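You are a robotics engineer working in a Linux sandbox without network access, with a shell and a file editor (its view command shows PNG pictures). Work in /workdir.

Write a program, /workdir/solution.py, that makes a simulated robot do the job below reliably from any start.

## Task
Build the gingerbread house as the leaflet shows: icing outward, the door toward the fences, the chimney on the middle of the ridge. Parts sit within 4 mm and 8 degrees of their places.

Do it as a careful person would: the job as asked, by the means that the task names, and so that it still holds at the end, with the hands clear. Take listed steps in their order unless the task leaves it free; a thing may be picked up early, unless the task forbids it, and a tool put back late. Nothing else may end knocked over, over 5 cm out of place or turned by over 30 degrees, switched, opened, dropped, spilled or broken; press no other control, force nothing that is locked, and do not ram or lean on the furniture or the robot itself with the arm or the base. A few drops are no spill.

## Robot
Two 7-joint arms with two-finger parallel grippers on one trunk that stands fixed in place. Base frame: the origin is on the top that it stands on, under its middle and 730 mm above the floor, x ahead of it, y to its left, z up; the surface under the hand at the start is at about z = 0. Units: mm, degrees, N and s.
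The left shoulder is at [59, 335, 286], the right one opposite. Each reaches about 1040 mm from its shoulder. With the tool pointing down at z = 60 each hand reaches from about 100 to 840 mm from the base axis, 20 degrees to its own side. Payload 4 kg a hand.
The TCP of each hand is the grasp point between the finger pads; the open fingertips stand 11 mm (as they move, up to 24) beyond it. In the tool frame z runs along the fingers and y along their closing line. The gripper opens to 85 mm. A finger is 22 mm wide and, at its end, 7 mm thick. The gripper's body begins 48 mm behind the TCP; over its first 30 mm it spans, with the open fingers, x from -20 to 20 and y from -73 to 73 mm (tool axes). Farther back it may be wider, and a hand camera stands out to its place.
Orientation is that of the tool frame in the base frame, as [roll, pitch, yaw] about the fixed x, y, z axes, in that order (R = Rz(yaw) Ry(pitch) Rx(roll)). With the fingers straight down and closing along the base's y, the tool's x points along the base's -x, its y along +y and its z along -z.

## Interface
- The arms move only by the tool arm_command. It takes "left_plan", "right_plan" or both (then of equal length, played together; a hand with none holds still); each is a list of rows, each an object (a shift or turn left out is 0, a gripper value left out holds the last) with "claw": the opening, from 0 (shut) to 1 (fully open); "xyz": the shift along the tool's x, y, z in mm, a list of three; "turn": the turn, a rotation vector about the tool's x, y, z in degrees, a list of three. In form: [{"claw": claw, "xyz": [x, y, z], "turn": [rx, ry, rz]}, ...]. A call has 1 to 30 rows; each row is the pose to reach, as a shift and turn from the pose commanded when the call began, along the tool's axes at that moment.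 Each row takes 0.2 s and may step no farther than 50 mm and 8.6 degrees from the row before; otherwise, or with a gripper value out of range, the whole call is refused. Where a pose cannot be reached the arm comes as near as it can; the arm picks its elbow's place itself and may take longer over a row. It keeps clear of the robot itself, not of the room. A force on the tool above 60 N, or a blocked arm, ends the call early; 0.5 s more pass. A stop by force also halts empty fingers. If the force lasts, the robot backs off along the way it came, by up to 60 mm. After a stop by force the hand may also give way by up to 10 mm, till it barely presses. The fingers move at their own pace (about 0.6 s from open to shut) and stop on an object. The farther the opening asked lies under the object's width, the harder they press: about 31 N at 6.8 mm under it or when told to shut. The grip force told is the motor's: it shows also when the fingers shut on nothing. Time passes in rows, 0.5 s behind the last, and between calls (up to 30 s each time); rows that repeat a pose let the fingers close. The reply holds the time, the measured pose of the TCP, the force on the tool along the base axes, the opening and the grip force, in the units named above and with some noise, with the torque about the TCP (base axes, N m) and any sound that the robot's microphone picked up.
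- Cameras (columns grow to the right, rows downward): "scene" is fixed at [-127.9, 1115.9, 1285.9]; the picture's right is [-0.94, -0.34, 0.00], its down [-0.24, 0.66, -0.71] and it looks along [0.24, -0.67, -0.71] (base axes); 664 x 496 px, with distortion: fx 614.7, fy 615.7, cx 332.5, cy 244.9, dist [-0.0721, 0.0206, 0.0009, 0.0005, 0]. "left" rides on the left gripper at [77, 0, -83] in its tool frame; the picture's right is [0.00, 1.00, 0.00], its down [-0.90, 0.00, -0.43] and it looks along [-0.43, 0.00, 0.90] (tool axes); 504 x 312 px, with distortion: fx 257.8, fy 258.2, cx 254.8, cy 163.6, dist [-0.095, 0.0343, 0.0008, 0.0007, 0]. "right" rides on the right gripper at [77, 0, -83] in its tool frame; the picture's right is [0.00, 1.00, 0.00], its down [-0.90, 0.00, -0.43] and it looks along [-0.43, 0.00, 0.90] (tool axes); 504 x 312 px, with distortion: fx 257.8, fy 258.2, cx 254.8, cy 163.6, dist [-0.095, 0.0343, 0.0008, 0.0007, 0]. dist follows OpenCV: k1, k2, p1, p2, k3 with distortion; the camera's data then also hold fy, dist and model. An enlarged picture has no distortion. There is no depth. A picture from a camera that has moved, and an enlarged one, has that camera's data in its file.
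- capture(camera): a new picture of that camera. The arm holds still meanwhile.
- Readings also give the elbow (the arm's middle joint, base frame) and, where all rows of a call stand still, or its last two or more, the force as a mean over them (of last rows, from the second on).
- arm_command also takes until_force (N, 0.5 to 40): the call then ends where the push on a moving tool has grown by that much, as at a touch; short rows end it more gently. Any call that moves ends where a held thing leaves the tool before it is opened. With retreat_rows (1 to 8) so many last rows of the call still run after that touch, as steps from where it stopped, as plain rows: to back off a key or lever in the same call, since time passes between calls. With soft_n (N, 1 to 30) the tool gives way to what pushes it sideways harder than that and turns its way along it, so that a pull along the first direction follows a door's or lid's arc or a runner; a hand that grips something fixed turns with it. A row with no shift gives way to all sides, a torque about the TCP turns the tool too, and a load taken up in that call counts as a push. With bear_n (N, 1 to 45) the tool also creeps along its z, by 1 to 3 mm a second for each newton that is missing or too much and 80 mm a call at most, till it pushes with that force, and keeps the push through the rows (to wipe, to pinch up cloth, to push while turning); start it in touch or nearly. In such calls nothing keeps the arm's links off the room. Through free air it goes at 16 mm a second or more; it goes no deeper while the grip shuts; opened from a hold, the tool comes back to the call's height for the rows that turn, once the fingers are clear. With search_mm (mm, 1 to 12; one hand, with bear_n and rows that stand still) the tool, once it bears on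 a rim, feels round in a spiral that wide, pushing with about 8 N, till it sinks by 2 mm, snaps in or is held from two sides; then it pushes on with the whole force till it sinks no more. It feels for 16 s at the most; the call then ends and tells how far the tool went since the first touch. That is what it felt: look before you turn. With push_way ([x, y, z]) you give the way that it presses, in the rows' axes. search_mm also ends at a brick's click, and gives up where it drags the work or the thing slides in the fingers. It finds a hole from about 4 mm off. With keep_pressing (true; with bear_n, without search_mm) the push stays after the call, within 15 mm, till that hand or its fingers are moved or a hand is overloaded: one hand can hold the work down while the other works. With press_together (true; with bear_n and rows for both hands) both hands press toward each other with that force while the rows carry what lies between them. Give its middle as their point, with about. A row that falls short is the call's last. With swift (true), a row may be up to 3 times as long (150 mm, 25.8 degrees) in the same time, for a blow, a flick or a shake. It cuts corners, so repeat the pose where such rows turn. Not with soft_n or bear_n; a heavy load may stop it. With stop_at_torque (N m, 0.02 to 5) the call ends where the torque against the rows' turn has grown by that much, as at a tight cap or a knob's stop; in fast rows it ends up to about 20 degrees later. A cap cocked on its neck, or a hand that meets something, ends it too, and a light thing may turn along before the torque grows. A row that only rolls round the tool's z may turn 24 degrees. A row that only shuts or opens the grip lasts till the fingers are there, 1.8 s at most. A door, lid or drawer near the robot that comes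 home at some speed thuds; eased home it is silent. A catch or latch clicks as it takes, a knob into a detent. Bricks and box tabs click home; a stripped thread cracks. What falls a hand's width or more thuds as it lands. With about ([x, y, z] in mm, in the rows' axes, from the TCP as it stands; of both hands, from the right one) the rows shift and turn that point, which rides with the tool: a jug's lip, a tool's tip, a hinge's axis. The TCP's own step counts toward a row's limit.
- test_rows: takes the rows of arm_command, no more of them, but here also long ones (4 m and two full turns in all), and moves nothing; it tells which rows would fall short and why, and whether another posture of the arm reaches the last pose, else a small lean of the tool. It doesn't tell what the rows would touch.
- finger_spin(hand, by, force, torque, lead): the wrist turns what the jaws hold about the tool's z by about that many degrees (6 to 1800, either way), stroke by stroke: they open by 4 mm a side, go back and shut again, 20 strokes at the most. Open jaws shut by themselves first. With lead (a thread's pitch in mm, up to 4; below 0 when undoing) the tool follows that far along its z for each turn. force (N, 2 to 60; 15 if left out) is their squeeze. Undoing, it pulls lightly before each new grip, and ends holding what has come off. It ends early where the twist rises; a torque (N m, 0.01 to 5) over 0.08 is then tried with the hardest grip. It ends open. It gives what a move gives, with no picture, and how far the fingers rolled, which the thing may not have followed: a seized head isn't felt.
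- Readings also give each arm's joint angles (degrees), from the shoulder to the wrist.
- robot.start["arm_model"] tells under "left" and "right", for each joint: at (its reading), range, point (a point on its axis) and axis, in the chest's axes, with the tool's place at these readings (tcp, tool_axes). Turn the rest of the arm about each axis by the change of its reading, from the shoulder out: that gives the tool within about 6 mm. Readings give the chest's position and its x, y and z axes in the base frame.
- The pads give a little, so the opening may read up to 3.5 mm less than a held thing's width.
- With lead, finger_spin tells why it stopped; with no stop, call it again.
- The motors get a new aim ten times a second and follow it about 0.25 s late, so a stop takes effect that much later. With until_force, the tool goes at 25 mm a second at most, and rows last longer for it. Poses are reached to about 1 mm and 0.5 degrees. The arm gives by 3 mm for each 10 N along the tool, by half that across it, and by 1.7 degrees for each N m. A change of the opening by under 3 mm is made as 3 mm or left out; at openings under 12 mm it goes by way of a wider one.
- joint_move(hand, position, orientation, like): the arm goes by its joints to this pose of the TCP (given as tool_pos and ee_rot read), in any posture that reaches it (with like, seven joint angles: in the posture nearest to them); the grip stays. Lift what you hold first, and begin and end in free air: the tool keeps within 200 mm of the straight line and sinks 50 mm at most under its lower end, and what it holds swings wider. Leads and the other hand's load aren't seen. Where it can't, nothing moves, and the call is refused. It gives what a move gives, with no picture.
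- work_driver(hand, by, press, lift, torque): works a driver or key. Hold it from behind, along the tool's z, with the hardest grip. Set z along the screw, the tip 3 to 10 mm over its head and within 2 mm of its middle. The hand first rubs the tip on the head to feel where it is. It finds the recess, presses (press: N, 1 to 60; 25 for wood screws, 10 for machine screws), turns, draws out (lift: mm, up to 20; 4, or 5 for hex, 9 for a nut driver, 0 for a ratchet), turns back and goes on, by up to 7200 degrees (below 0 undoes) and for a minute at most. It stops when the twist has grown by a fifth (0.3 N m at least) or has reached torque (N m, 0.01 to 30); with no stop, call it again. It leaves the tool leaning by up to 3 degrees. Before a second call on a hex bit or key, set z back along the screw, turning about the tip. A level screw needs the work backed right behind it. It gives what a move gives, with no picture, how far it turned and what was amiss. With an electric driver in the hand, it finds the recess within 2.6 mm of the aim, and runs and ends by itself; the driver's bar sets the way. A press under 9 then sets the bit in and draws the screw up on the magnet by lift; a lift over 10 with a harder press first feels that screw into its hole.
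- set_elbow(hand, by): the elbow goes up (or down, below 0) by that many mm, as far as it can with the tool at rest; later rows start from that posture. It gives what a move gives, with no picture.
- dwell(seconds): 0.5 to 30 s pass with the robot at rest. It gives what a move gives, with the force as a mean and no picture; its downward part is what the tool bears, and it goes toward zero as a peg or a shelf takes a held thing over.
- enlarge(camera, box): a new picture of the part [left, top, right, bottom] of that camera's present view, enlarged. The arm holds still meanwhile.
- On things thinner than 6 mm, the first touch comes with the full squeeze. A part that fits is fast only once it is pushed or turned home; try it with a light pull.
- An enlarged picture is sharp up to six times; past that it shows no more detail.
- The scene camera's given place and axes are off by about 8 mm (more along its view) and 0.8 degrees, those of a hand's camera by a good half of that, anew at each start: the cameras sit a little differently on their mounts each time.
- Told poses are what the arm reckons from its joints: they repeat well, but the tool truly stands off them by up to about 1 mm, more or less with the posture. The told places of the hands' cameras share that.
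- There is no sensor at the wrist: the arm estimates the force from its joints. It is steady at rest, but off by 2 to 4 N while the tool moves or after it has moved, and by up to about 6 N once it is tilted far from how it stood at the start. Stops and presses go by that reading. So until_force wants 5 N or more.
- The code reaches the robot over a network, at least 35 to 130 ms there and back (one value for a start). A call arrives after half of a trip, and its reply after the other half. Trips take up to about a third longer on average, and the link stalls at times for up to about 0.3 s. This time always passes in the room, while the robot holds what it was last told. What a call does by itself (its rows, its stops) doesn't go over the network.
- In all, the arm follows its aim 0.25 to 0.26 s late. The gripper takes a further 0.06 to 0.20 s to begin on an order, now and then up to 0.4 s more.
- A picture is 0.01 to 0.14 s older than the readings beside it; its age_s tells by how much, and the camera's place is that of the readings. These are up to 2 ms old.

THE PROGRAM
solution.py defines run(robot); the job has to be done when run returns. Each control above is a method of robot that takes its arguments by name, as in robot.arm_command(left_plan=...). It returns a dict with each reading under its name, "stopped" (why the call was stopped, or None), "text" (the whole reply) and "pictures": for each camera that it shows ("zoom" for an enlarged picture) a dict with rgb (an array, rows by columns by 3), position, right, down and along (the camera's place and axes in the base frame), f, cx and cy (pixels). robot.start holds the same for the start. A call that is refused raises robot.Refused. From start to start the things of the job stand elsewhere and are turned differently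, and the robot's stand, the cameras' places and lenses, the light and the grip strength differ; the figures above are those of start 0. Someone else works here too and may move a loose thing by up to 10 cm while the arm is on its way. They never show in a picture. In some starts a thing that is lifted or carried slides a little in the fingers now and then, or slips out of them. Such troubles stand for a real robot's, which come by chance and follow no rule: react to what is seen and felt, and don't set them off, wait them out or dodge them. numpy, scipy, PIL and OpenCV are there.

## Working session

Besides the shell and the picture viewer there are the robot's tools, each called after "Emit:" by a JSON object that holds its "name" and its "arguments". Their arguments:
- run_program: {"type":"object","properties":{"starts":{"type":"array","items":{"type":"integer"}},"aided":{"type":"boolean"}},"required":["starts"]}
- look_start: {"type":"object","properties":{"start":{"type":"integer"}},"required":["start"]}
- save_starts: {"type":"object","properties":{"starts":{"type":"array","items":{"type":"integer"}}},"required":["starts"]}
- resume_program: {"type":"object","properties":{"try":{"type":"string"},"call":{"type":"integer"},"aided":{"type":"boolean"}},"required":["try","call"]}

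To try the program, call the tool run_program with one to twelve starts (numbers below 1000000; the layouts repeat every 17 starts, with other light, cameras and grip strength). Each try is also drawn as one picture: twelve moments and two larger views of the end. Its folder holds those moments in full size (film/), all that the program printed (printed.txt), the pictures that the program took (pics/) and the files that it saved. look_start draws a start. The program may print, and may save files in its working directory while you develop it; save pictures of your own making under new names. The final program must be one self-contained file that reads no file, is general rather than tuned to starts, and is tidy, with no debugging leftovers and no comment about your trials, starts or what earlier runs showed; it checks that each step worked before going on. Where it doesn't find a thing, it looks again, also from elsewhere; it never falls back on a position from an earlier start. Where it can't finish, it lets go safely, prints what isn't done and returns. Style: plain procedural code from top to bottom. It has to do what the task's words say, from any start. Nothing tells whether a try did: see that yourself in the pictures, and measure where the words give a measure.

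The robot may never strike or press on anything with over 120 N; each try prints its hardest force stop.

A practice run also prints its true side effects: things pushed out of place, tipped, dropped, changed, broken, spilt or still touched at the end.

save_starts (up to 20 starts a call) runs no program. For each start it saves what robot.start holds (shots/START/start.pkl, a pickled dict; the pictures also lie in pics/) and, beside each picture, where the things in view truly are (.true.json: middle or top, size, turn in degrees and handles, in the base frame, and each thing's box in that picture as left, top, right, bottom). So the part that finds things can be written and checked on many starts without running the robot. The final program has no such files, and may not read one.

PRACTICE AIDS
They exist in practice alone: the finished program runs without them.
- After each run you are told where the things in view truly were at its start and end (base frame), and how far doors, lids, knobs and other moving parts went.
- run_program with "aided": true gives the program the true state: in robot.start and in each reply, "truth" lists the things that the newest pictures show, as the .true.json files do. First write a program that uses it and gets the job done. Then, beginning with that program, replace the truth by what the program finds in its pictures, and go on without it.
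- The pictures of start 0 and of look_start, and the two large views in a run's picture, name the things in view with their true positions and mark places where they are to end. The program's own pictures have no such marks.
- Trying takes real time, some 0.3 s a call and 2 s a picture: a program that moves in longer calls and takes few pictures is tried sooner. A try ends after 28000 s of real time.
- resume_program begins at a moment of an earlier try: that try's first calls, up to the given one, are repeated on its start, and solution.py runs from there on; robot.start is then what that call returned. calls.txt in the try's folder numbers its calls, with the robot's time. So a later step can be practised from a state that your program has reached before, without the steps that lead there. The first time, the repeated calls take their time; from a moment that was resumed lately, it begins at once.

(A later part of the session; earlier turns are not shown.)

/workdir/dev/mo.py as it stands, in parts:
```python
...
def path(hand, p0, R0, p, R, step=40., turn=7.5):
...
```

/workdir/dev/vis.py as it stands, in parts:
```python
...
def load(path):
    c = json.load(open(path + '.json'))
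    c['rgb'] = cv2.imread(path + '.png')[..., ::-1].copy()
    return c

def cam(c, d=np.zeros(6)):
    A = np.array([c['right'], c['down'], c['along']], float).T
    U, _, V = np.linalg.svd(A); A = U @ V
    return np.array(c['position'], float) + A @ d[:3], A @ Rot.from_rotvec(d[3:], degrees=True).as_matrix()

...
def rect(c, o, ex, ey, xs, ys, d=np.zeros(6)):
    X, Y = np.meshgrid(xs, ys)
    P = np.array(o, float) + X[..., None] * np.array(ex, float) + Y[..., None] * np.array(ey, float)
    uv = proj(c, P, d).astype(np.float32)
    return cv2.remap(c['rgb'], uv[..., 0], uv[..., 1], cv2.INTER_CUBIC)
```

View /tmp/m.png

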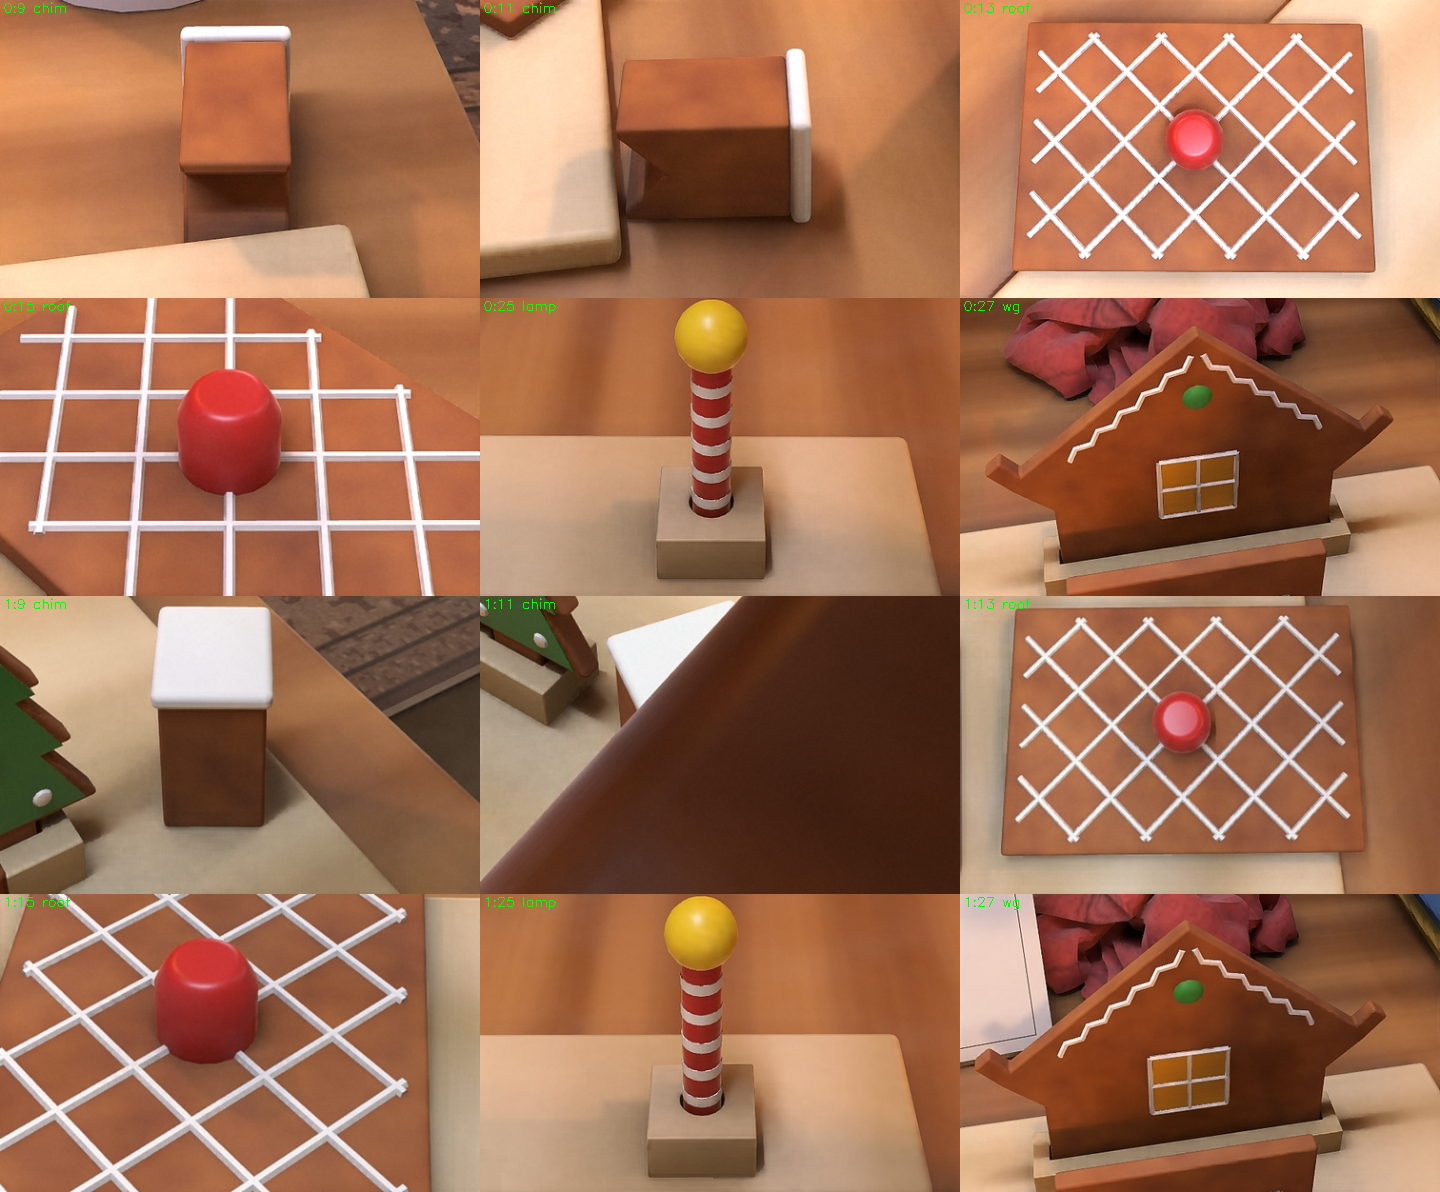

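```bash
cd /workdir; python3 - <<'E'
import sys; sys.path.insert(0,'dev')
from vis import *
import pickle
v=pickle.load(open('runs/008_start1/views.pkl','rb'))
def grid(im,xs,ys,k):
    im=im[...,::-1].copy()
    for x in range(-200,200,10):
        i=int(round((x-xs[0])/(xs[1]-xs[0])))
        if 0<=i<len(xs): cv2.line(im,(i,0),(i,8),(0,255,0)); cv2.line(im,(i,len(ys)-8),(i,len(ys)),(0,255,0)); x%20 or cv2.putText(im,str(x),(i-8,20),0,.35,(0,255,0))
        j=int(round((x-ys[0])/(ys[1]-ys[0])))
        if 0<=j<len(ys): cv2.line(im,(0,j),(8,j),(0,255,0)); x%20 or cv2.putText(im,str(x),(10,j+3),0,.35,(0,255,0))
    return im
a=np.radians(85)
xs=np.arange(-75,75,.25); ys=np.arange(70,-70,-.25)
i1=grid(rect(v[13]['pic'],[260,180,19.8],[-np.sin(a),np.cos(a),0],[-np.cos(a),-np.sin(a),0],xs,ys),xs,ys,4)
xs=np.arange(-95,95,.25); ys=np.arange(135,-5,-.25)
i2=grid(rect(v[27]['pic'],[468.2,-300,12],[0,-1,0],[0,0,1],xs,ys),xs,ys,4)
top=np.hstack([i1,i2])
g=[x['pic']['rgb'][::-1,::-1,::-1] for x in v if x['tag']=='grip']
for x in v:
    if x['tag']=='grip': print(x['reading']['right_opening'],x['reading']['right_tool_pos'],x['reading']['right_ee_rot'],np.round(x['pic']['position']))
cv2.imwrite('/tmp/m.png',top)
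out=[]
for x,k in zip([x for x in v if x['tag']=='grip'],range(5)):
    r=x['reading']; p=np.array(r['right_tool_pos']); R=Rot.from_euler('xyz',r['right_ee_rot'],degrees=True).as_matrix()
    xs=np.arange(-130,130,.8); ys=np.arange(-200,40,.8)
    ex=R[:,0] if k<2 else R[:,1]
    if k!=1: out.append(grid(rect(x['pic'],p,ex,R[:,2],xs,ys),xs,ys,1))
cv2.imwrite('/tmp/m2.png',np.hstack(out))
E
```

```text
85.2 [379.8, -100.3, 240.3] [179.9, 0.0, -179.9] [380. 304. 305.]
6.0 [379.5, -100.1, 241.2] [179.8, 0.0, -179.9] [380. 305. 305.]
6.0 [379.7, -99.5, 239.4] [-179.8, 0.0, 89.9] [380. 305. 305.]
42.9 [379.8, -99.6, 239.9] [-179.8, 0.0, 90.0] [380. 305. 305.]
85.2 [379.8, -99.6, 239.9] [-179.8, 0.0, 90.0] [380. 305. 305.]
```

View /tmp/m.png

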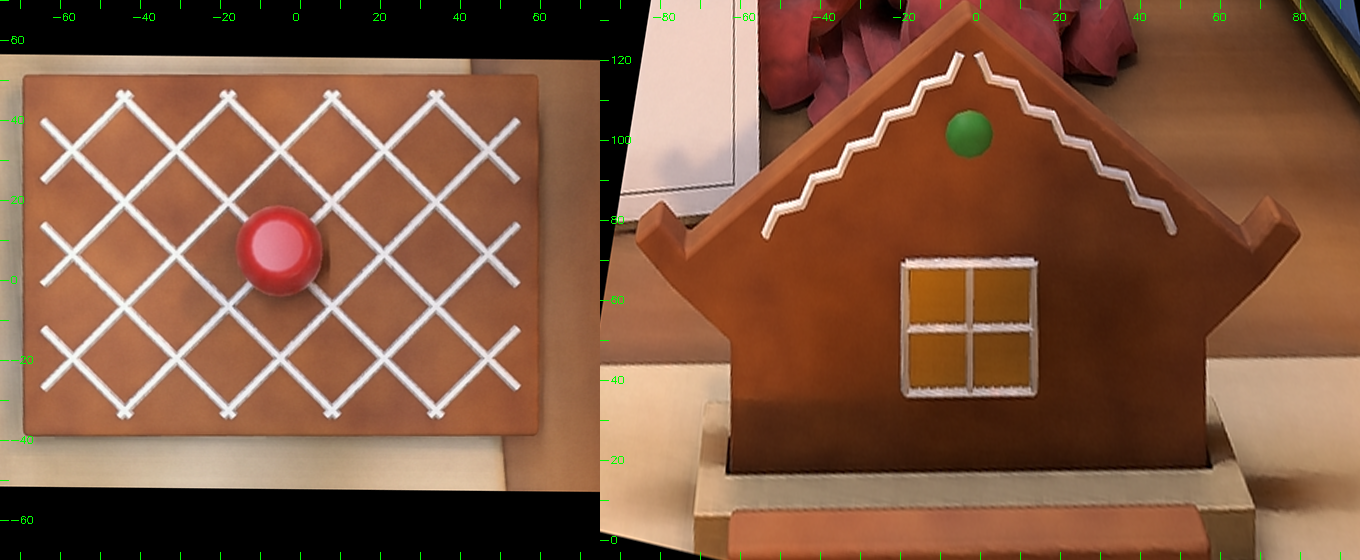

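View /tmp/m2.png

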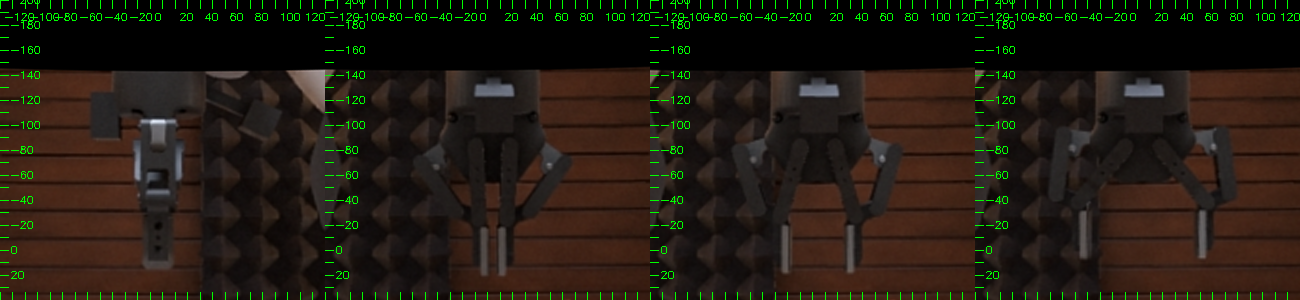

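```bash
cd /workdir; python3 - <<'E'
import pickle,cv2,numpy as np
ims=[]
for s,idx in ((0,(0,5,6)),(2,(0,5,7)),(5,(0,5,6)),(10,(8,13,14)),(12,(0,5,7)),(16,(8,5,15))):
    v=pickle.load(open(f'runs/008_start{s}/views.pkl','rb'))
    for i in idx:
        x=v[i]; im=x['pic']['rgb'][...,::-1].copy(); cv2.putText(im,f"{s}:{i} {x['tag']}",(3,12),0,.45,(0,255,0),1); ims.append(im)
cv2.imwrite('/tmp/m.png',np.vstack([np.hstack(ims[i:i+3]) for i in range(0,len(ims),3)]))
E
```

```text
(no output)
```

View /tmp/m.png

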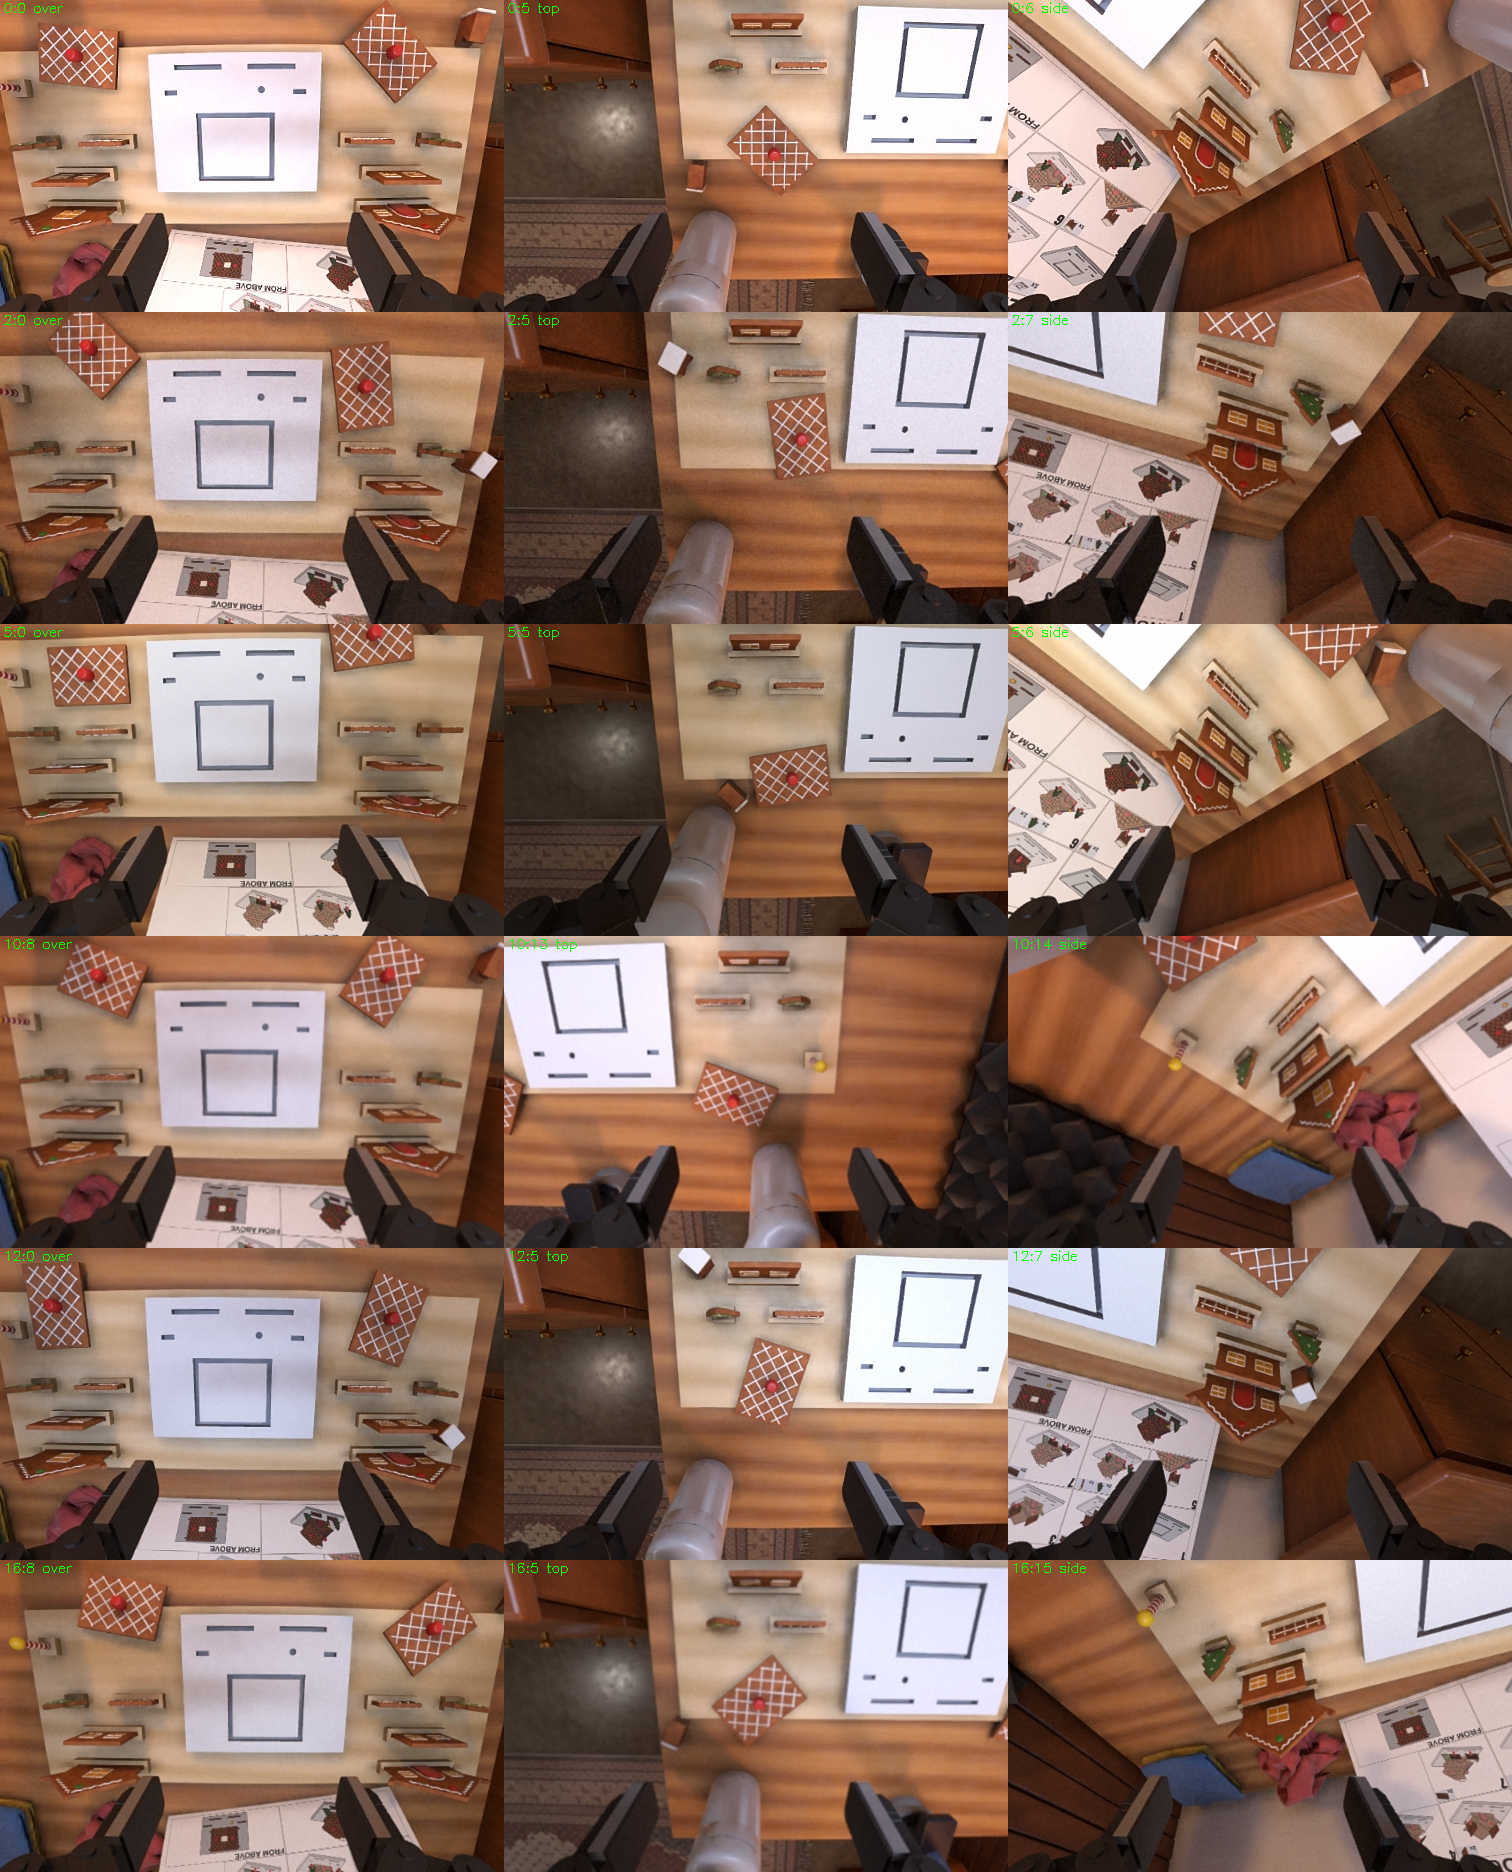

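```bash
cd /workdir; cat > dev/k.py <<'E'
import numpy as np, cv2
from scipy.spatial.transform import Rotation

SIDE = {'left': 1, 'right': -1}
UPPER, FORE, HAND = 421., 314., 310.
LIMITS = np.array([[-170, -40, -170, 10, -170, -112, -168], [170, 100, 170, 142, 170, 112, 168]])
S = {}

def shift(x=0., y=0., z=0.):
    T = np.eye(4)
    T[:3, 3] = x, y, z
    return T

def turn(x=0., y=0., z=0.):
    T = np.eye(4)
    T[:3, :3] = cv2.Rodrigues(np.radians([x, y, z]))[0]
    return T

def inv(T):
    return np.linalg.inv(T)

def apart(A, B):
    D = inv(A) @ B
    return D[:3, 3], Rotation.from_matrix(D[:3, :3]).as_rotvec(degrees=True)

def tool(hand):
    T = shift(*S['reading'][hand + '_tool_pos'])
    T[:3, :3] = Rotation.from_euler('xyz', S['reading'][hand + '_ee_rot'], degrees=True).as_matrix()
    return T

def shoulder(hand):
    return np.array([60., 330. * SIDE[hand], 286.])

def joints_for(hand, T):
    m = SIDE[hand]
    w = T[:3, 3] - HAND * T[:3, 2] - shoulder(hand)
    d = np.linalg.norm(w)
    if not 200 < d < UPPER + FORE:
        return None
    swing = np.degrees(np.arctan2(w[1], w[0]))
    lift = np.degrees(np.arccos(w[2] / d) - np.arccos((UPPER ** 2 + d * d - FORE ** 2) / (2 * UPPER * d)))
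    bend = np.degrees(np.arccos((d * d - UPPER ** 2 - FORE ** 2) / (2 * UPPER * FORE)))
    W = (turn(z=swing) @ turn(y=lift + bend)).T[:3, :3] @ T[:3, :3] @ turn(z=180)[:3, :3]
    a, b, c = np.degrees([np.arctan2(W[1, 2], W[0, 2]), np.arccos(np.clip(W[2, 2], -1, 1)), np.arctan2(W[2, 1], -W[2, 0])])
    q = np.array([-m * swing, lift, 0, bend, m * a, b, m * c])
    return q if np.all((q > LIMITS[0]) & (q < LIMITS[1])) else None

def down(x, y, z, yaw=0., lean=0.):
    return shift(x, y, z) @ turn(z=yaw) @ turn(y=180 - lean)
E
cat > dev/e7.py <<'E'

def run(robot):
    f = open('log.txt', 'w'); np.set_printoptions(precision=2, suppress=True, linewidth=200)
    S['reading'] = robot.start
    def jm(hand, T):
        q = joints_for(hand, T); t = S['reading']['t']; q0 = np.array(S['reading'][hand + '_joint angles'])
        if q is None: print('no ik', T[:3, 3], file=f); return
        try:
            r = S['reading'] = robot.joint_move(hand=hand, position=list(T[:3, 3]), orientation=list(Rotation.from_matrix(T[:3, :3]).as_euler('xyz', degrees=True)), like=list(q))
        except robot.Refused as e:
            print('refused', e, file=f); return
        q1 = np.array(r[hand + '_joint angles'])
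        print(hand, T[:3, 3], 'dt %.1f' % (r['t'] - t), 'dq', np.round(q1 - q0), 'qerr', np.round(q1 - q), 'err', *apart(T, tool(hand)), r['stopped'], file=f, flush=True)
        return r
    def rows(hand, T, n, **kw):
        d, w = apart(tool(hand), T)
        r = S['reading'] = robot.arm_command(**{hand + '_plan': [dict(xyz=list(d * (i + 1) / n), turn=list(w * (i + 1) / n)) for i in range(n)]}, **kw)
        e = apart(T @ shift(z=126), tool(hand) @ shift(z=126))
        print('    rows', T[2, 3], *e, file=f, flush=True)
    r = jm('right', down(500, -330, 500, 0, 40)); print(r['text'][:600], file=f)
    jm('right', shift(528, -330, 795) @ turn(y=100) @ turn(z=180 - 90))
    jm('left', down(400, 0, 300, 0))
    jm('left', down(330, 0, 260, 90))
    jm('left', down(330, 0, 260, 180))
    jm('left', down(330, 30, 260, 180))
    jm('left', down(330, 30, 270, 180))
    jm('left', down(450, 250, 320, 90))
    jm('left', down(220, -280, 220, 90))
    jm('left', down(330, 0, 250, 270))
    for x, y, yaw in ((317, -30, 90), (417, -30, 270), (367, 26, 0), (367, -86, 180), (282, 68, 90)):
        jm('left', down(x, y, 260, yaw))
        for z in (230, 215, 205, 200, 195, 190):
            rows('left', down(x, y, z, yaw), 2)
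        rows('left', down(x, y, 180, yaw), 3, until_force=6)
    jm('right', down(450, -250, 320, -90))
E
cat dev/k.py dev/e7.py > solution.py
```

```text
(no output)
```

Emit:
{"name": "run_program", "arguments": {"starts": [11]}}

```text
start 11: the program crashed; ended at 0 s after 0 calls; force stops 0; side effects: none; picture: runs/009_start11/film.png
truly, at the start (base frame, mm): door gable middle [420.0, 290.0, 76.0], turned -90.0 degrees; window gable middle [422.0, -250.0, 76.0], turned -90.0 degrees; gingerbread wall middle [362.0, 280.0, 49.0], turned -90.0 degrees; gingerbread wall middle [362.0, -240.0, 49.0], turned -90.0 degrees; gingerbread fir middle [307.0, 340.0, 53.0], turned -90.0 degrees; gingerbread fir middle [307.0, -300.0, 53.0], turned -90.0 degrees; gingerbread fence middle [307.0, 230.0, 32.0], turned -90.0 degrees; gingerbread fence middle [307.0, -190.0, 32.0], turned -90.0 degrees; gingerbread roof middle [237.0, 382.0, 25.0], turned -7.0 degrees; gingerbread roof middle [217.0, -215.0, 25.0], turned 0.0 degrees; gingerbread chimney middle [355.0, 419.0, 36.0], turned -160.0 degrees; candy lamp middle [217.0, -335.0, 50.0], turned -90.0 degrees; gingerbread leaflet middle [568.0, 71.0, 133.0], turned -91.0 degrees; red t-shirt middle [619.0, -267.0, 31.0], its own corners (two of the hem, then the upper outer ends) [[596.0, -296.0, 1.0], [604.0, -233.0, 1.0], [595.0, -180.0, 1.0], [657.0, -306.0, 1.0]], the middle of its top edge [631.0, -245.0, 58.0], 20% lying open; slotted base middle [282.0, 20.0, 23.0], turned -90.0 degrees; pastry board middle [307.0, 20.0, 13.0], turned -90.0 degrees
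truly, at the end (base frame, mm): door gable middle [420.0, 290.0, 76.0], turned -90.0 degrees; window gable middle [422.0, -250.0, 76.0], turned -90.0 degrees; gingerbread wall middle [362.0, 280.0, 49.0], turned -90.0 degrees; gingerbread wall middle [362.0, -240.0, 49.0], turned -90.0 degrees; gingerbread fir middle [307.0, 340.0, 53.0], turned -90.0 degrees; gingerbread fir middle [307.0, -300.0, 53.0], turned -90.0 degrees; gingerbread fence middle [307.0, 230.0, 32.0], turned -90.0 degrees; gingerbread fence middle [307.0, -190.0, 32.0], turned -90.0 degrees; gingerbread roof middle [237.0, 382.0, 25.0], turned -7.0 degrees; gingerbread roof middle [217.0, -215.0, 25.0], turned 0.0 degrees; gingerbread chimney middle [355.0, 419.0, 36.0], turned -160.0 degrees; candy lamp middle [217.0, -335.0, 50.0], turned -90.0 degrees; gingerbread leaflet middle [568.0, 71.0, 133.0], turned -91.0 degrees; red t-shirt middle [619.0, -267.0, 31.0], its own corners (two of the hem, then the upper outer ends) [[596.0, -296.0, 1.0], [604.0, -233.0, 1.0], [595.0, -180.0, 1.0], [657.0, -306.0, 1.0]], the middle of its top edge [631.0, -245.0, 58.0], 20% lying open; slotted base middle [282.0, 20.0, 23.0], turned -90.0 degrees; pastry board middle [307.0, 20.0, 13.0], turned -90.0 degrees
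Traceback (most recent call last):
  File "solution.py", line 69, in run
    r = jm('right', down(500, -330, 500, 0, 40)); print(r['text'][:600], file=f)
                                                        ~^^^^^^^^
TypeError: 'NoneType' object is not subscriptable
```

```bash
cd /workdir; cat runs/009*/log.txt
```

```text
no ik [ 500. -330.  500.]
```

```bash
cd /workdir; sed -i 's/down(500, -330, 500, 0, 40)/down(500, -330, 400, -40, 20)/' dev/e7.py; cat dev/k.py dev/e7.py > solution.py
```

```text
(no output)
```

Emit:
{"name": "run_program", "arguments": {"starts": [11], "aided": true}}

```text
start 11: the program ran to its end; ended at 130 s after 51 calls; force stops 0; side effects: none; picture: runs/010_start11/film.png
truly, at the start (base frame, mm): door gable middle [420.0, 290.0, 76.0], turned -90.0 degrees; window gable middle [422.0, -250.0, 76.0], turned -90.0 degrees; gingerbread wall middle [362.0, 280.0, 49.0], turned -90.0 degrees; gingerbread wall middle [362.0, -240.0, 49.0], turned -90.0 degrees; gingerbread fir middle [307.0, 340.0, 53.0], turned -90.0 degrees; gingerbread fir middle [307.0, -300.0, 53.0], turned -90.0 degrees; gingerbread fence middle [307.0, 230.0, 32.0], turned -90.0 degrees; gingerbread fence middle [307.0, -190.0, 32.0], turned -90.0 degrees; gingerbread roof middle [237.0, 382.0, 25.0], turned -7.0 degrees; gingerbread roof middle [217.0, -215.0, 25.0], turned 0.0 degrees; gingerbread chimney middle [355.0, 419.0, 36.0], turned -160.0 degrees; candy lamp middle [217.0, -335.0, 50.0], turned -90.0 degrees; gingerbread leaflet middle [568.0, 71.0, 133.0], turned -91.0 degrees; red t-shirt middle [619.0, -267.0, 31.0], its own corners (two of the hem, then the upper outer ends) [[596.0, -296.0, 1.0], [604.0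, -233.0, 1.0], [595.0, -180.0, 1.0], [657.0, -306.0, 1.0]], the middle of its top edge [631.0, -245.0, 58.0], 20% lying open; slotted base middle [282.0, 20.0, 23.0], turned -90.0 degrees; pastry board middle [307.0, 20.0, 13.0], turned -90.0 degrees
truly, at the end (base frame, mm): door gable middle [420.0, 290.0, 76.0], turned -90.0 degrees; window gable middle [422.0, -250.0, 76.0], turned -90.0 degrees; gingerbread wall middle [362.0, 280.0, 49.0], turned -90.0 degrees; gingerbread wall middle [362.0, -240.0, 49.0], turned -90.0 degrees; gingerbread fir middle [307.0, 340.0, 53.0], turned -90.0 degrees; gingerbread fir middle [307.0, -300.0, 53.0], turned -90.0 degrees; gingerbread fence middle [307.0, 230.0, 32.0], turned -90.0 degrees; gingerbread fence middle [307.0, -190.0, 32.0], turned -90.0 degrees; gingerbread roof middle [237.0, 382.0, 25.0], turned -7.0 degrees; gingerbread roof middle [217.0, -215.0, 25.0], turned 0.0 degrees; gingerbread chimney middle [355.0, 419.0, 36.0], turned -160.0 degrees; candy lamp middle [217.0, -335.0, 50.0], turned -90.0 degrees; slotted base middle [282.0, 20.0, 23.0], turned -90.0 degrees; pastry board middle [307.0, 20.0, 13.0], turned -90.0 degrees; gingerbread leaflet middle [568.0, 71.0, 133.0], turned -91.0 degrees; red t-shirt middle [619.0, -267.0, 31.0], its own corners (two of the hem, then the upper outer ends) [[596.0, -296.0, 1.0], [604.0, -233.0, 1.0], [595.0, -180.0, 1.0], [657.0, -306.0, 1.0]], the middle of its top edge [631.0, -245.0, 58.0], 20% lying open
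```

```bash
cd /workdir; cat runs/010*/log.txt
```

```text
right [ 500. -330.  400.] dt 2.7 dq [ 18. -14.  43. -11.   0.   6. -13.] qerr [-1. -0. -1.  0.  0. -0.  0.] err [ 0.35  0.11 -0.45] [ 0.03 -0.   -0.19] None
t: 2.7
left_tool_pos: [466.8, 278.5, 290.0]
left_ee_rot: [-180.0, 0.1, 180.0]
left_ft_force: [-0.1, 0.0, 0.1]
left_torque: [0.03, -0.01, 0.0]
left_opening: 85.2
left_grasp_force: 0.0
left_joint angles: [-37.9, 30.7, -71.3, 90.6, 29.4, 80.0, 143.8]
left_elbow: [219.0, 466.9, 650.9]
right_tool_pos: [499.7, -329.6, 400.3]
right_ee_rot: [-179.9, 20.0, 140.2]
right_ft_force: [0.6, -1.0, -0.8]
right_torque: [0.53, -0.18, -0.17]
right_opening: 85.2
right_grasp_force: 0.0
right_joint angles: [9.4, 7.0, -1.3, 85.3, 16.0, 75.3, 127.1]
right_elbow: [111.1, -326.9, 703.1]
chest position: [-0.2, 0.2, 285.7
right [ 528. -330.  795.] dt 2.7 dq [ -8. -22.   2. -10. -15. -35. -37.] qerr [ 2. -0.  1. -0.  1.  0. -0.] err [-0.1   0.08 -0.12] [-0. -0. -0.] None
left [400.   0. 300.] dt 4.4 dq [ 82.  -7.  71. -12. -29.  -1.  -8.] qerr [-0.  0. -0. -0. -0.  0.  0.] err [ 0.  -0.7  0.3] [-0.1  0.2  0.1] None
left [330.   0. 260.] dt 5.6 dq [  5.  -5.  -2.  15.   0. -10. -97.] qerr [-2.  0. -2. -0.  0.  0. -0.] err [ 0.3 -0.1  0. ] [-0.1 -0.1 -0. ] None
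left [330.   0. 260.] dt 5.3 dq [  2.  -0.   3.   0.  -1.   0. -89.] qerr [ 1.  0.  1. -0. -0.  0.  1.] err [0.  0.1 0.1] [ 0.1 -0.2  0.2] None
left [330.  30. 260.] dt 1.0 dq [-2. -3.  0.  4. -0. -1.  3.] qerr [ 1. -0.  2.  0. -1.  0.  1.] err [-0.4 -0.3 -0.3] [-0.1 -0.2  0.2] None
left [330.  30. 270.] dt 0.9 dq [ 0. -0. -0. -1.  0.  2. -0.] qerr [ 1.  0.  2. -0. -1.  0.  1.] err [-0.1  0.2 -0.6] [ 0.  -0.2  0.3] None
left [450. 250. 320.] dt 7.2 dq [-39.  -2.  -4.  -6.   1.   8. 125.] qerr [-2.  0. -2. -0.  0.  0. -1.] err [0.2 0.  0.5] [-0.2  0.  -0.3] None
left [ 220. -280.  220.] dt 4.0 dq [ 65.  37.   1. -43.   1.   7. -64.] qerr [-0.  0. -1. -0.  1.  0. -0.] err [0.1 0.6 0.4] [ 0.2 -0.3  0.1] None
left [330.   0. 250.] dt 8.5 dq [ -24.  -30.    2.   48.   -1.  -18. -154.] qerr [ 0. -0.  1.  0. -0. -0.  1.] err [0.1 0.3 0. ] [-0.2 -0.2  0.1] None
left [317. -30. 260.] dt 9.6 dq [  2.   2.  -3.  -4.   1.   3. 175.] qerr [-2.  0. -2.  0.  1.  0. -0.] err [-0.4 -0.1 -0.2] [-0.1  0.  -0. ] None
    rows 230.0 [0.7  0.02 0.2 ] [-0.1 -0.   0.1]
    rows 215.0 [-1.3   0.64  0.6 ] [-0.2  0.  -0. ]
    rows 205.0 [ 0.16 -0.96 -0.5 ] [ 0.3 -0.2  0. ]
    rows 200.0 [ 0.42  0.82 -0.1 ] [-0.1  0.1  0. ]
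    rows 195.0 [ 0.4  -0.08  0.3 ] [-0.1  0.  -0. ]
    rows 190.0 [-0.1  -0.98 -0.6 ] [ 0.4 -0.  -0.1]
    rows 180.0 [-0.08  0.42  0.3 ] [-0.1  0.1  0. ]
left [417. -30. 260.] dt 9.3 dq [  -6.    3.    4.  -22.   -2.   18. -169.] qerr [ 1. -0.  1.  0. -1. -0.  1.] err [ 0.2 -0.4  0.1] [-0.1 -0.   0.2] None
    rows 230.0 [0.3  0.02 0.3 ] [-0.1  0.  -0.3]
    rows 215.0 [-1.56 -0.36 -0.7 ] [ 0.3 -0.3  0.2]
    rows 205.0 [1.48 0.4  0.5 ] [ 0.   0.4 -0.2]
    rows 200.0 [-0.34 -0.46 -0.  ] [-0.2 -0.2  0.3]
    rows 195.0 [-0.22  1.14  0.3 ] [-0.2 -0.1 -0.2]
    rows 190.0 [-0.26 -1.08 -0.5 ] [ 0.4  0.2 -0.2]
    rows 180.0 [ 0.38  1.14 -0.  ] [-0.2 -0.1  0.3]
left [367.  26. 260.] dt 14.3 dq [ -2. -14.  -2.   7.   1.   7. 269.] qerr [-1. -0. -1.  0.  0. -0. -0.] err [0.  0.  0.3] [ 0.2 -0.1 -0.3] None
    rows 230.0 [0.72 1.58 0.1 ] [-0.4  0.1  0.2]
    rows 215.0 [ 0.1  -0.94 -0.4 ] [0.2 0.  0.2]
    rows 205.0 [-0.3   0.06  0.8 ] [0.2 0.  0.2]
    rows 200.0 [-0.08  0.16 -0.9 ] [-0.3  0.1 -0.3]
    rows 195.0 [-0.52 -0.74 -0.4 ] [ 0.2 -0.1  0.2]
    rows 190.0 [0.92 0.44 0.8 ] [-0.2  0.1 -0.2]
    rows 180.0 [0.22 0.44 0.2 ] [-0.2  0.1 -0.2]
left [367. -86. 260.] dt 10.3 dq [  10.    6.    2.  -26.   -1.   20. -188.] qerr [ 0. -0.  0.  0. -0. -0.  0.] err [0.4 0.3 0.2] [-0.1  0.  -0. ] None
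    rows 230.0 [ 0.1 -0.4 -0.2] [ 0.  0. -0.]
    rows 215.0 [-0.7  0.2  0.4] [ 0.  0. -0.]
    rows 205.0 [ 0.5 -0.6 -0.4] [ 0.  0. -0.]
    rows 200.0 [-0.7  0.4  0.2] [ 0.  0. -0.]
    rows 195.0 [ 0.7   0.12 -0.4 ] [-0.1  0.  -0. ]
    rows 190.0 [-0.8 -0.3  0. ] [ 0.  0. -0.]
    rows 180.0 [ 0.7 -0.   0.7] [ 0.  0. -0.]
left [282.  68. 260.] dt 5.5 dq [ -9. -26.  -6.  24.   1.   2.  92.] qerr [-5.  0. -6. -0.  1.  0. -1.] err [ 0.2  0.1 -0.3] [-0.1  0.1 -0.2] None
    rows 230.0 [0.1  0.04 0.3 ] [-0.2 -0.   0.2]
    rows 215.0 [-0.72 -0.08  0.3 ] [ 0.4 -0.1  0.3]
    rows 205.0 [-0.1  -0.18 -0.7 ] [-0.1  0.  -0.2]
    rows 200.0 [ 0.4  -0.58  0.6 ] [-0.1  0.  -0.2]
    rows 195.0 [-0.08  0.72  0.2 ] [-0.1  0.1  0.3]
    rows 190.0 [-0.72 -0.34 -0.4 ] [ 0.2 -0.1 -0.2]
    rows 180.0 [ 0.18 -0.84 -0.  ] [ 0.2 -0.1 -0.2]
right [ 450. -250.  320.] dt 2.7 dq [  9.  28.  -2.  15.  -0.  38. -12.] qerr [-1.  0. -1.  0.  0.  0. -0.] err [ 0.2 -1.1  0.8] [ 0.1 -0.3  0. ] None
```

```bash
cd /workdir; cat > dev/e7.py <<'E'

def run(robot):
    f = open('log.txt', 'w'); np.set_printoptions(precision=2, suppress=True, linewidth=200)
    S['reading'] = robot.start
    def jm(hand, T):
        q = joints_for(hand, T)
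        r = S['reading'] = robot.joint_move(hand=hand, position=list(T[:3, 3]), orientation=list(Rotation.from_matrix(T[:3, :3]).as_euler('xyz', degrees=True)), like=list(q))
        S['aim'] = T
        print('jm  ', np.r_[apart(T, tool(hand))], file=f, flush=True)
    def rows(hand, T, n, **kw):
        d, w = apart(S['aim'], T)
        r = S['reading'] = robot.arm_command(**{hand + '_plan': [dict(xyz=list(d * (i + 1) / n), turn=list(w * (i + 1) / n)) for i in range(n)]}, **kw)
        S['aim'] = T
        Q.append(r[hand + '_joint angles'] + r[hand + '_tool_pos'] + r[hand + '_ee_rot'])
        return np.r_[apart(T, tool(hand))]
    Q = []
    jm('right', shift(528, -330, 795) @ turn(y=100) @ turn(z=180 - 90))
    for x, y, yaw in ((317.3, -30.4, 90.2), (367, 26.5, 60), (367, -86, 100), (282, 68, 90)):
        jm('left', down(x, y, 260, yaw))
        E = np.array([rows('left', down(x, y, z, yaw), 2) for z in np.linspace(250, 190, 8)])
        print('mean', E.mean(0), 'sd', E.std(0), file=f)
        E = np.array([rows('left', down(x, y, z, yaw), 2, until_force=6) for z in np.linspace(186, 160, 8)])
        print('mean', E.mean(0), 'sd', E.std(0), file=f)
    for i in range(3): print('hold', rows('left', down(x, y, 160, yaw), 2), file=f)
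    for i in range(12): print('tiny', rows('left', down(x + .2 * i, y, 160, yaw), 2), Q[-1][:7], file=f)
    for i in range(6): print('back', rows('left', down(x, y, 170 + 10 * (i % 2), yaw), 2), file=f)
    np.save('q.npy', Q)
E
cat dev/k.py dev/e7.py > solution.py
```

```text
(no output)
```

Emit:
{"name": "run_program", "arguments": {"starts": [11], "aided": true}}

```text
start 11: the program ran to its end; ended at 103 s after 90 calls; force stops 0; side effects: none; picture: runs/011_start11/film.png
truly, at the start (base frame, mm): door gable middle [420.0, 290.0, 76.0], turned -90.0 degrees; window gable middle [422.0, -250.0, 76.0], turned -90.0 degrees; gingerbread wall middle [362.0, 280.0, 49.0], turned -90.0 degrees; gingerbread wall middle [362.0, -240.0, 49.0], turned -90.0 degrees; gingerbread fir middle [307.0, 340.0, 53.0], turned -90.0 degrees; gingerbread fir middle [307.0, -300.0, 53.0], turned -90.0 degrees; gingerbread fence middle [307.0, 230.0, 32.0], turned -90.0 degrees; gingerbread fence middle [307.0, -190.0, 32.0], turned -90.0 degrees; gingerbread roof middle [237.0, 382.0, 25.0], turned -7.0 degrees; gingerbread roof middle [217.0, -215.0, 25.0], turned 0.0 degrees; gingerbread chimney middle [355.0, 419.0, 36.0], turned -160.0 degrees; candy lamp middle [217.0, -335.0, 50.0], turned -90.0 degrees; gingerbread leaflet middle [568.0, 71.0, 133.0], turned -91.0 degrees; red t-shirt middle [619.0, -267.0, 31.0], its own corners (two of the hem, then the upper outer ends) [[596.0, -296.0, 1.0], [604.0, -233.0, 1.0], [595.0, -180.0, 1.0], [657.0, -306.0, 1.0]], the middle of its top edge [631.0, -245.0, 58.0], 20% lying open; slotted base middle [282.0, 20.0, 23.0], turned -90.0 degrees; pastry board middle [307.0, 20.0, 13.0], turned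 -90.0 degrees
truly, at the end (base frame, mm): door gable middle [420.0, 290.0, 76.0], turned -90.0 degrees; window gable middle [422.0, -250.0, 76.0], turned -90.0 degrees; gingerbread wall middle [362.0, 280.0, 49.0], turned -90.0 degrees; gingerbread wall middle [362.0, -240.0, 49.0], turned -90.0 degrees; gingerbread fir middle [307.0, 340.0, 53.0], turned -90.0 degrees; gingerbread fir middle [307.0, -300.0, 53.0], turned -90.0 degrees; gingerbread fence middle [307.0, 230.0, 32.0], turned -90.0 degrees; gingerbread fence middle [307.0, -190.0, 32.0], turned -90.0 degrees; gingerbread roof middle [237.0, 382.0, 25.0], turned -7.0 degrees; gingerbread roof middle [217.0, -215.0, 25.0], turned 0.0 degrees; gingerbread chimney middle [355.0, 419.0, 36.0], turned -160.0 degrees; candy lamp middle [217.0, -335.0, 50.0], turned -90.0 degrees; slotted base middle [282.0, 20.0, 23.0], turned -90.0 degrees; pastry board middle [307.0, 20.0, 13.0], turned -90.0 degrees; gingerbread leaflet middle [568.0, 71.0, 133.0], turned -91.0 degrees
```

```bash
cd /workdir; cat runs/011*/log.txt
```

```text
jm   [ 0.4   0.38 -0.17  0.1   0.08 -0.12]
jm   [-0.1  0.5 -0.2  0.2  0.2  0.2]
mean [-0.08  0.25  0.34  0.1   0.11  0.2 ] sd [0.32 0.19 0.1  0.   0.03 0.  ]
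mean [-0.    0.34  0.16  0.11  0.13  0.2 ] sd [0.23 0.18 0.16 0.03 0.04 0.  ]
jm   [-0.22  0.01 -0.5   0.2   0.1  -0.2 ]
mean [-0.01 -0.01  0.16  0.1  -0.   -0.21] sd [0.1  0.15 0.3  0.   0.   0.03]
mean [-0.03 -0.11  0.19  0.1  -0.   -0.22] sd [0.21 0.33 0.19 0.   0.   0.04]
jm   [ 0.03  0.41  0.5   0.1  -0.1   0.  ]
mean [-0.2  -0.15  0.39  0.1  -0.1   0.  ] sd [0.24 0.13 0.22 0.   0.   0.  ]
mean [ 0.08 -0.1   0.16  0.1  -0.1   0.  ] sd [0.27 0.44 0.2  0.   0.   0.  ]
jm   [-0.8 -0.1 -0.3 -0.1  0.1  0.1]
mean [-0.15 -0.2   0.35 -0.2  -0.05  0.1 ] sd [0.28 0.14 0.17 0.   0.05 0.  ]
mean [ 0.1  -0.3   0.09 -0.2  -0.03  0.1 ] sd [0.14 0.1  0.23 0.   0.04 0.  ]
hold [-0.1 -0.3  0.2 -0.2 -0.   0.1]
hold [-0.1 -0.3  0.2 -0.2 -0.   0.1]
hold [-0.1 -0.2  0.2 -0.2 -0.   0.1]
tiny [-0.1 -0.3  0.2 -0.2 -0.   0.1] [48.2, 16.6, -1.5, 117.8, 0.4, 45.7, 40.2]
tiny [-0.1 -0.1  0.2 -0.2 -0.   0.1] [48.2, 16.6, -1.5, 117.8, 0.4, 45.7, 40.2]
tiny [-0.1  0.1  0.2 -0.2 -0.   0.1] [48.2, 16.6, -1.5, 117.8, 0.4, 45.7, 40.2]
tiny [-0.1  0.4  0.2 -0.2 -0.   0.1] [48.2, 16.6, -1.5, 117.8, 0.4, 45.7, 40.2]
tiny [-0.1  0.5  0.2 -0.2 -0.   0.1] [48.2, 16.6, -1.5, 117.8, 0.4, 45.7, 40.2]
tiny [-0.3 -0.2  0.3 -0.2 -0.   0.1] [48.0, 16.6, -1.4, 117.8, 0.4, 45.8, 40.4]
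tiny [-0.3  0.   0.2 -0.2 -0.   0.1] [48.0, 16.6, -1.4, 117.8, 0.4, 45.8, 40.4]
tiny [-0.3  0.2  0.3 -0.2 -0.   0.1] [48.0, 16.6, -1.4, 117.8, 0.4, 45.8, 40.4]
tiny [-0.3  0.4  0.2 -0.2 -0.   0.1] [48.0, 16.6, -1.4, 117.8, 0.4, 45.8, 40.4]
tiny [ 0.1  0.   0.3 -0.2 -0.   0.1] [48.0, 16.7, -1.4, 117.6, 0.4, 45.8, 40.4]
tiny [ 0.2  0.3  0.1 -0.2 -0.   0.1] [48.0, 16.7, -1.5, 117.6, 0.4, 45.8, 40.4]
tiny [ 0.1  0.5  0.2 -0.2 -0.   0.1] [48.0, 16.7, -1.5, 117.6, 0.4, 45.8, 40.4]
back [ 0.2  0.   0.  -0.2 -0.   0.1]
back [ 0.  -0.1  0.  -0.2 -0.   0.1]
back [-0.2  0.3  0.2 -0.2 -0.   0.1]
back [ 0.4  0.  -0.6 -0.2 -0.   0.1]
back [ 0.   0.2  0.  -0.2 -0.   0.1]
back [ 0.   0.1  0.2 -0.2 -0.   0.1]
```

```bash
cd /workdir; python3 - <<'E'
import sys; sys.path.insert(0,'dev')
from vis import *
import pickle,glob
v=pickle.load(open('runs/008_start1/views.pkl','rb'))
A=np.array([4.7,121.]);B=np.array([51.,74])
xs=np.arange(-75,75,.125); ys=np.arange(130,70,-.125)
im=rect(v[27]['pic'],[467.5,-297.3,15],[0,-1,0],[0,0,1],xs,ys)[...,2].astype(float)
for sg in(1,-1):
    o=[]
    for u in np.arange(2,53,1.):
        i=int(round((sg*u+75)/.125)); vc=119-(u-1)*.86
        j0=int((130-vc-5)/.125); col=im[j0:j0+76,i]; w=np.clip(col-col.min()-.5*np.ptp(col),0,None)
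        o.append(round(ys[j0:j0+76]@w/w.sum()+u*np.tan(np.radians(40)),1))
    print(o)
print([f.split('/')[-1] for f in sorted(glob.glob('runs/004_start0/pics/*.png'))])
E
```

```text
[np.float64(120.3), np.float64(120.3), np.float64(118.9), np.float64(118.0), np.float64(118.1), np.float64(118.8), np.float64(119.3), np.float64(119.9), np.float64(120.5), np.float64(121.2), np.float64(121.3), np.float64(119.6), np.float64(118.3), np.float64(118.1), np.float64(118.6), np.float64(119.2), np.float64(119.8), np.float64(120.4), np.float64(121.0), np.float64(121.4), np.float64(120.0), np.float64(118.3), np.float64(118.0), np.float64(118.5), np.float64(119.1), np.float64(119.7), np.float64(120.4), np.float64(121.0), np.float64(121.3), np.float64(120.4), np.float64(119.0), np.float64(118.0), np.float64(118.5), np.float64(119.1), np.float64(119.8), np.float64(120.3), np.float64(121.0), np.float64(121.4), np.float64(120.9), np.float64(118.6), np.float64(118.0), np.float64(118.4), np.float64(119.0), np.float64(119.7), np.float64(120.4), np.float64(121.0), np.float64(121.4), np.float64(120.6), np.float64(118.7), np.float64(118.3), np.float64(120.2)]
[np.float64(120.3), np.float64(120.4), np.float64(120.2), np.float64(118.9), np.float64(118.2), np.float64(118.7), np.float64(119.4), np.float64(120.1), np.float64(120.6), np.float64(121.1), np.float64(121.2), np.float64(120.3), np.float64(119.0), np.float64(118.0), np.float64(118.7), np.float64(119.3), np.float64(119.8), np.float64(120.2), np.float64(120.8), np.float64(121.2), np.float64(120.3), np.float64(118.7), np.float64(117.9), np.float64(118.3), np.float64(119.0), np.float64(119.6), np.float64(120.1), np.float64(120.7), np.float64(121.1), np.float64(120.7), np.float64(119.0), np.float64(117.9), np.float64(118.2), np.float64(118.8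), np.float64(119.4), np.float64(119.9), np.float64(120.4), np.float64(121.0), np.float64(120.6), np.float64(119.4), np.float64(118.1), np.float64(118.1), np.float64(118.6), np.float64(119.2), np.float64(119.7), np.float64(120.2), np.float64(120.7), np.float64(120.8), np.float64(119.7), np.float64(118.3), np.float64(118.3)]
['000_left.png', '000_right.png', '000_scene.png', '003_left.png', '004_zoom.png', '005_zoom.png', '006_zoom.png', '007_zoom.png', '008_zoom.png', '009_zoom.png', '010_zoom.png', '011_zoom.png', '012_zoom.png', '016_left.png', '017_zoom.png', '018_zoom.png', '019_zoom.png', '020_zoom.png', '021_zoom.png', '022_zoom.png', '026_left.png', '027_zoom.png', '028_zoom.png', '029_zoom.png', '030_zoom.png', '031_zoom.png', '032_zoom.png', '035_left.png', '036_zoom.png', '037_zoom.png', '038_zoom.png', '039_zoom.png', '040_zoom.png', '041_zoom.png', '045_right.png', '046_zoom.png', '047_zoom.png', '050_right.png', '051_zoom.png', '052_zoom.png', '053_zoom.png', '054_zoom.png', '055_zoom.png']
```

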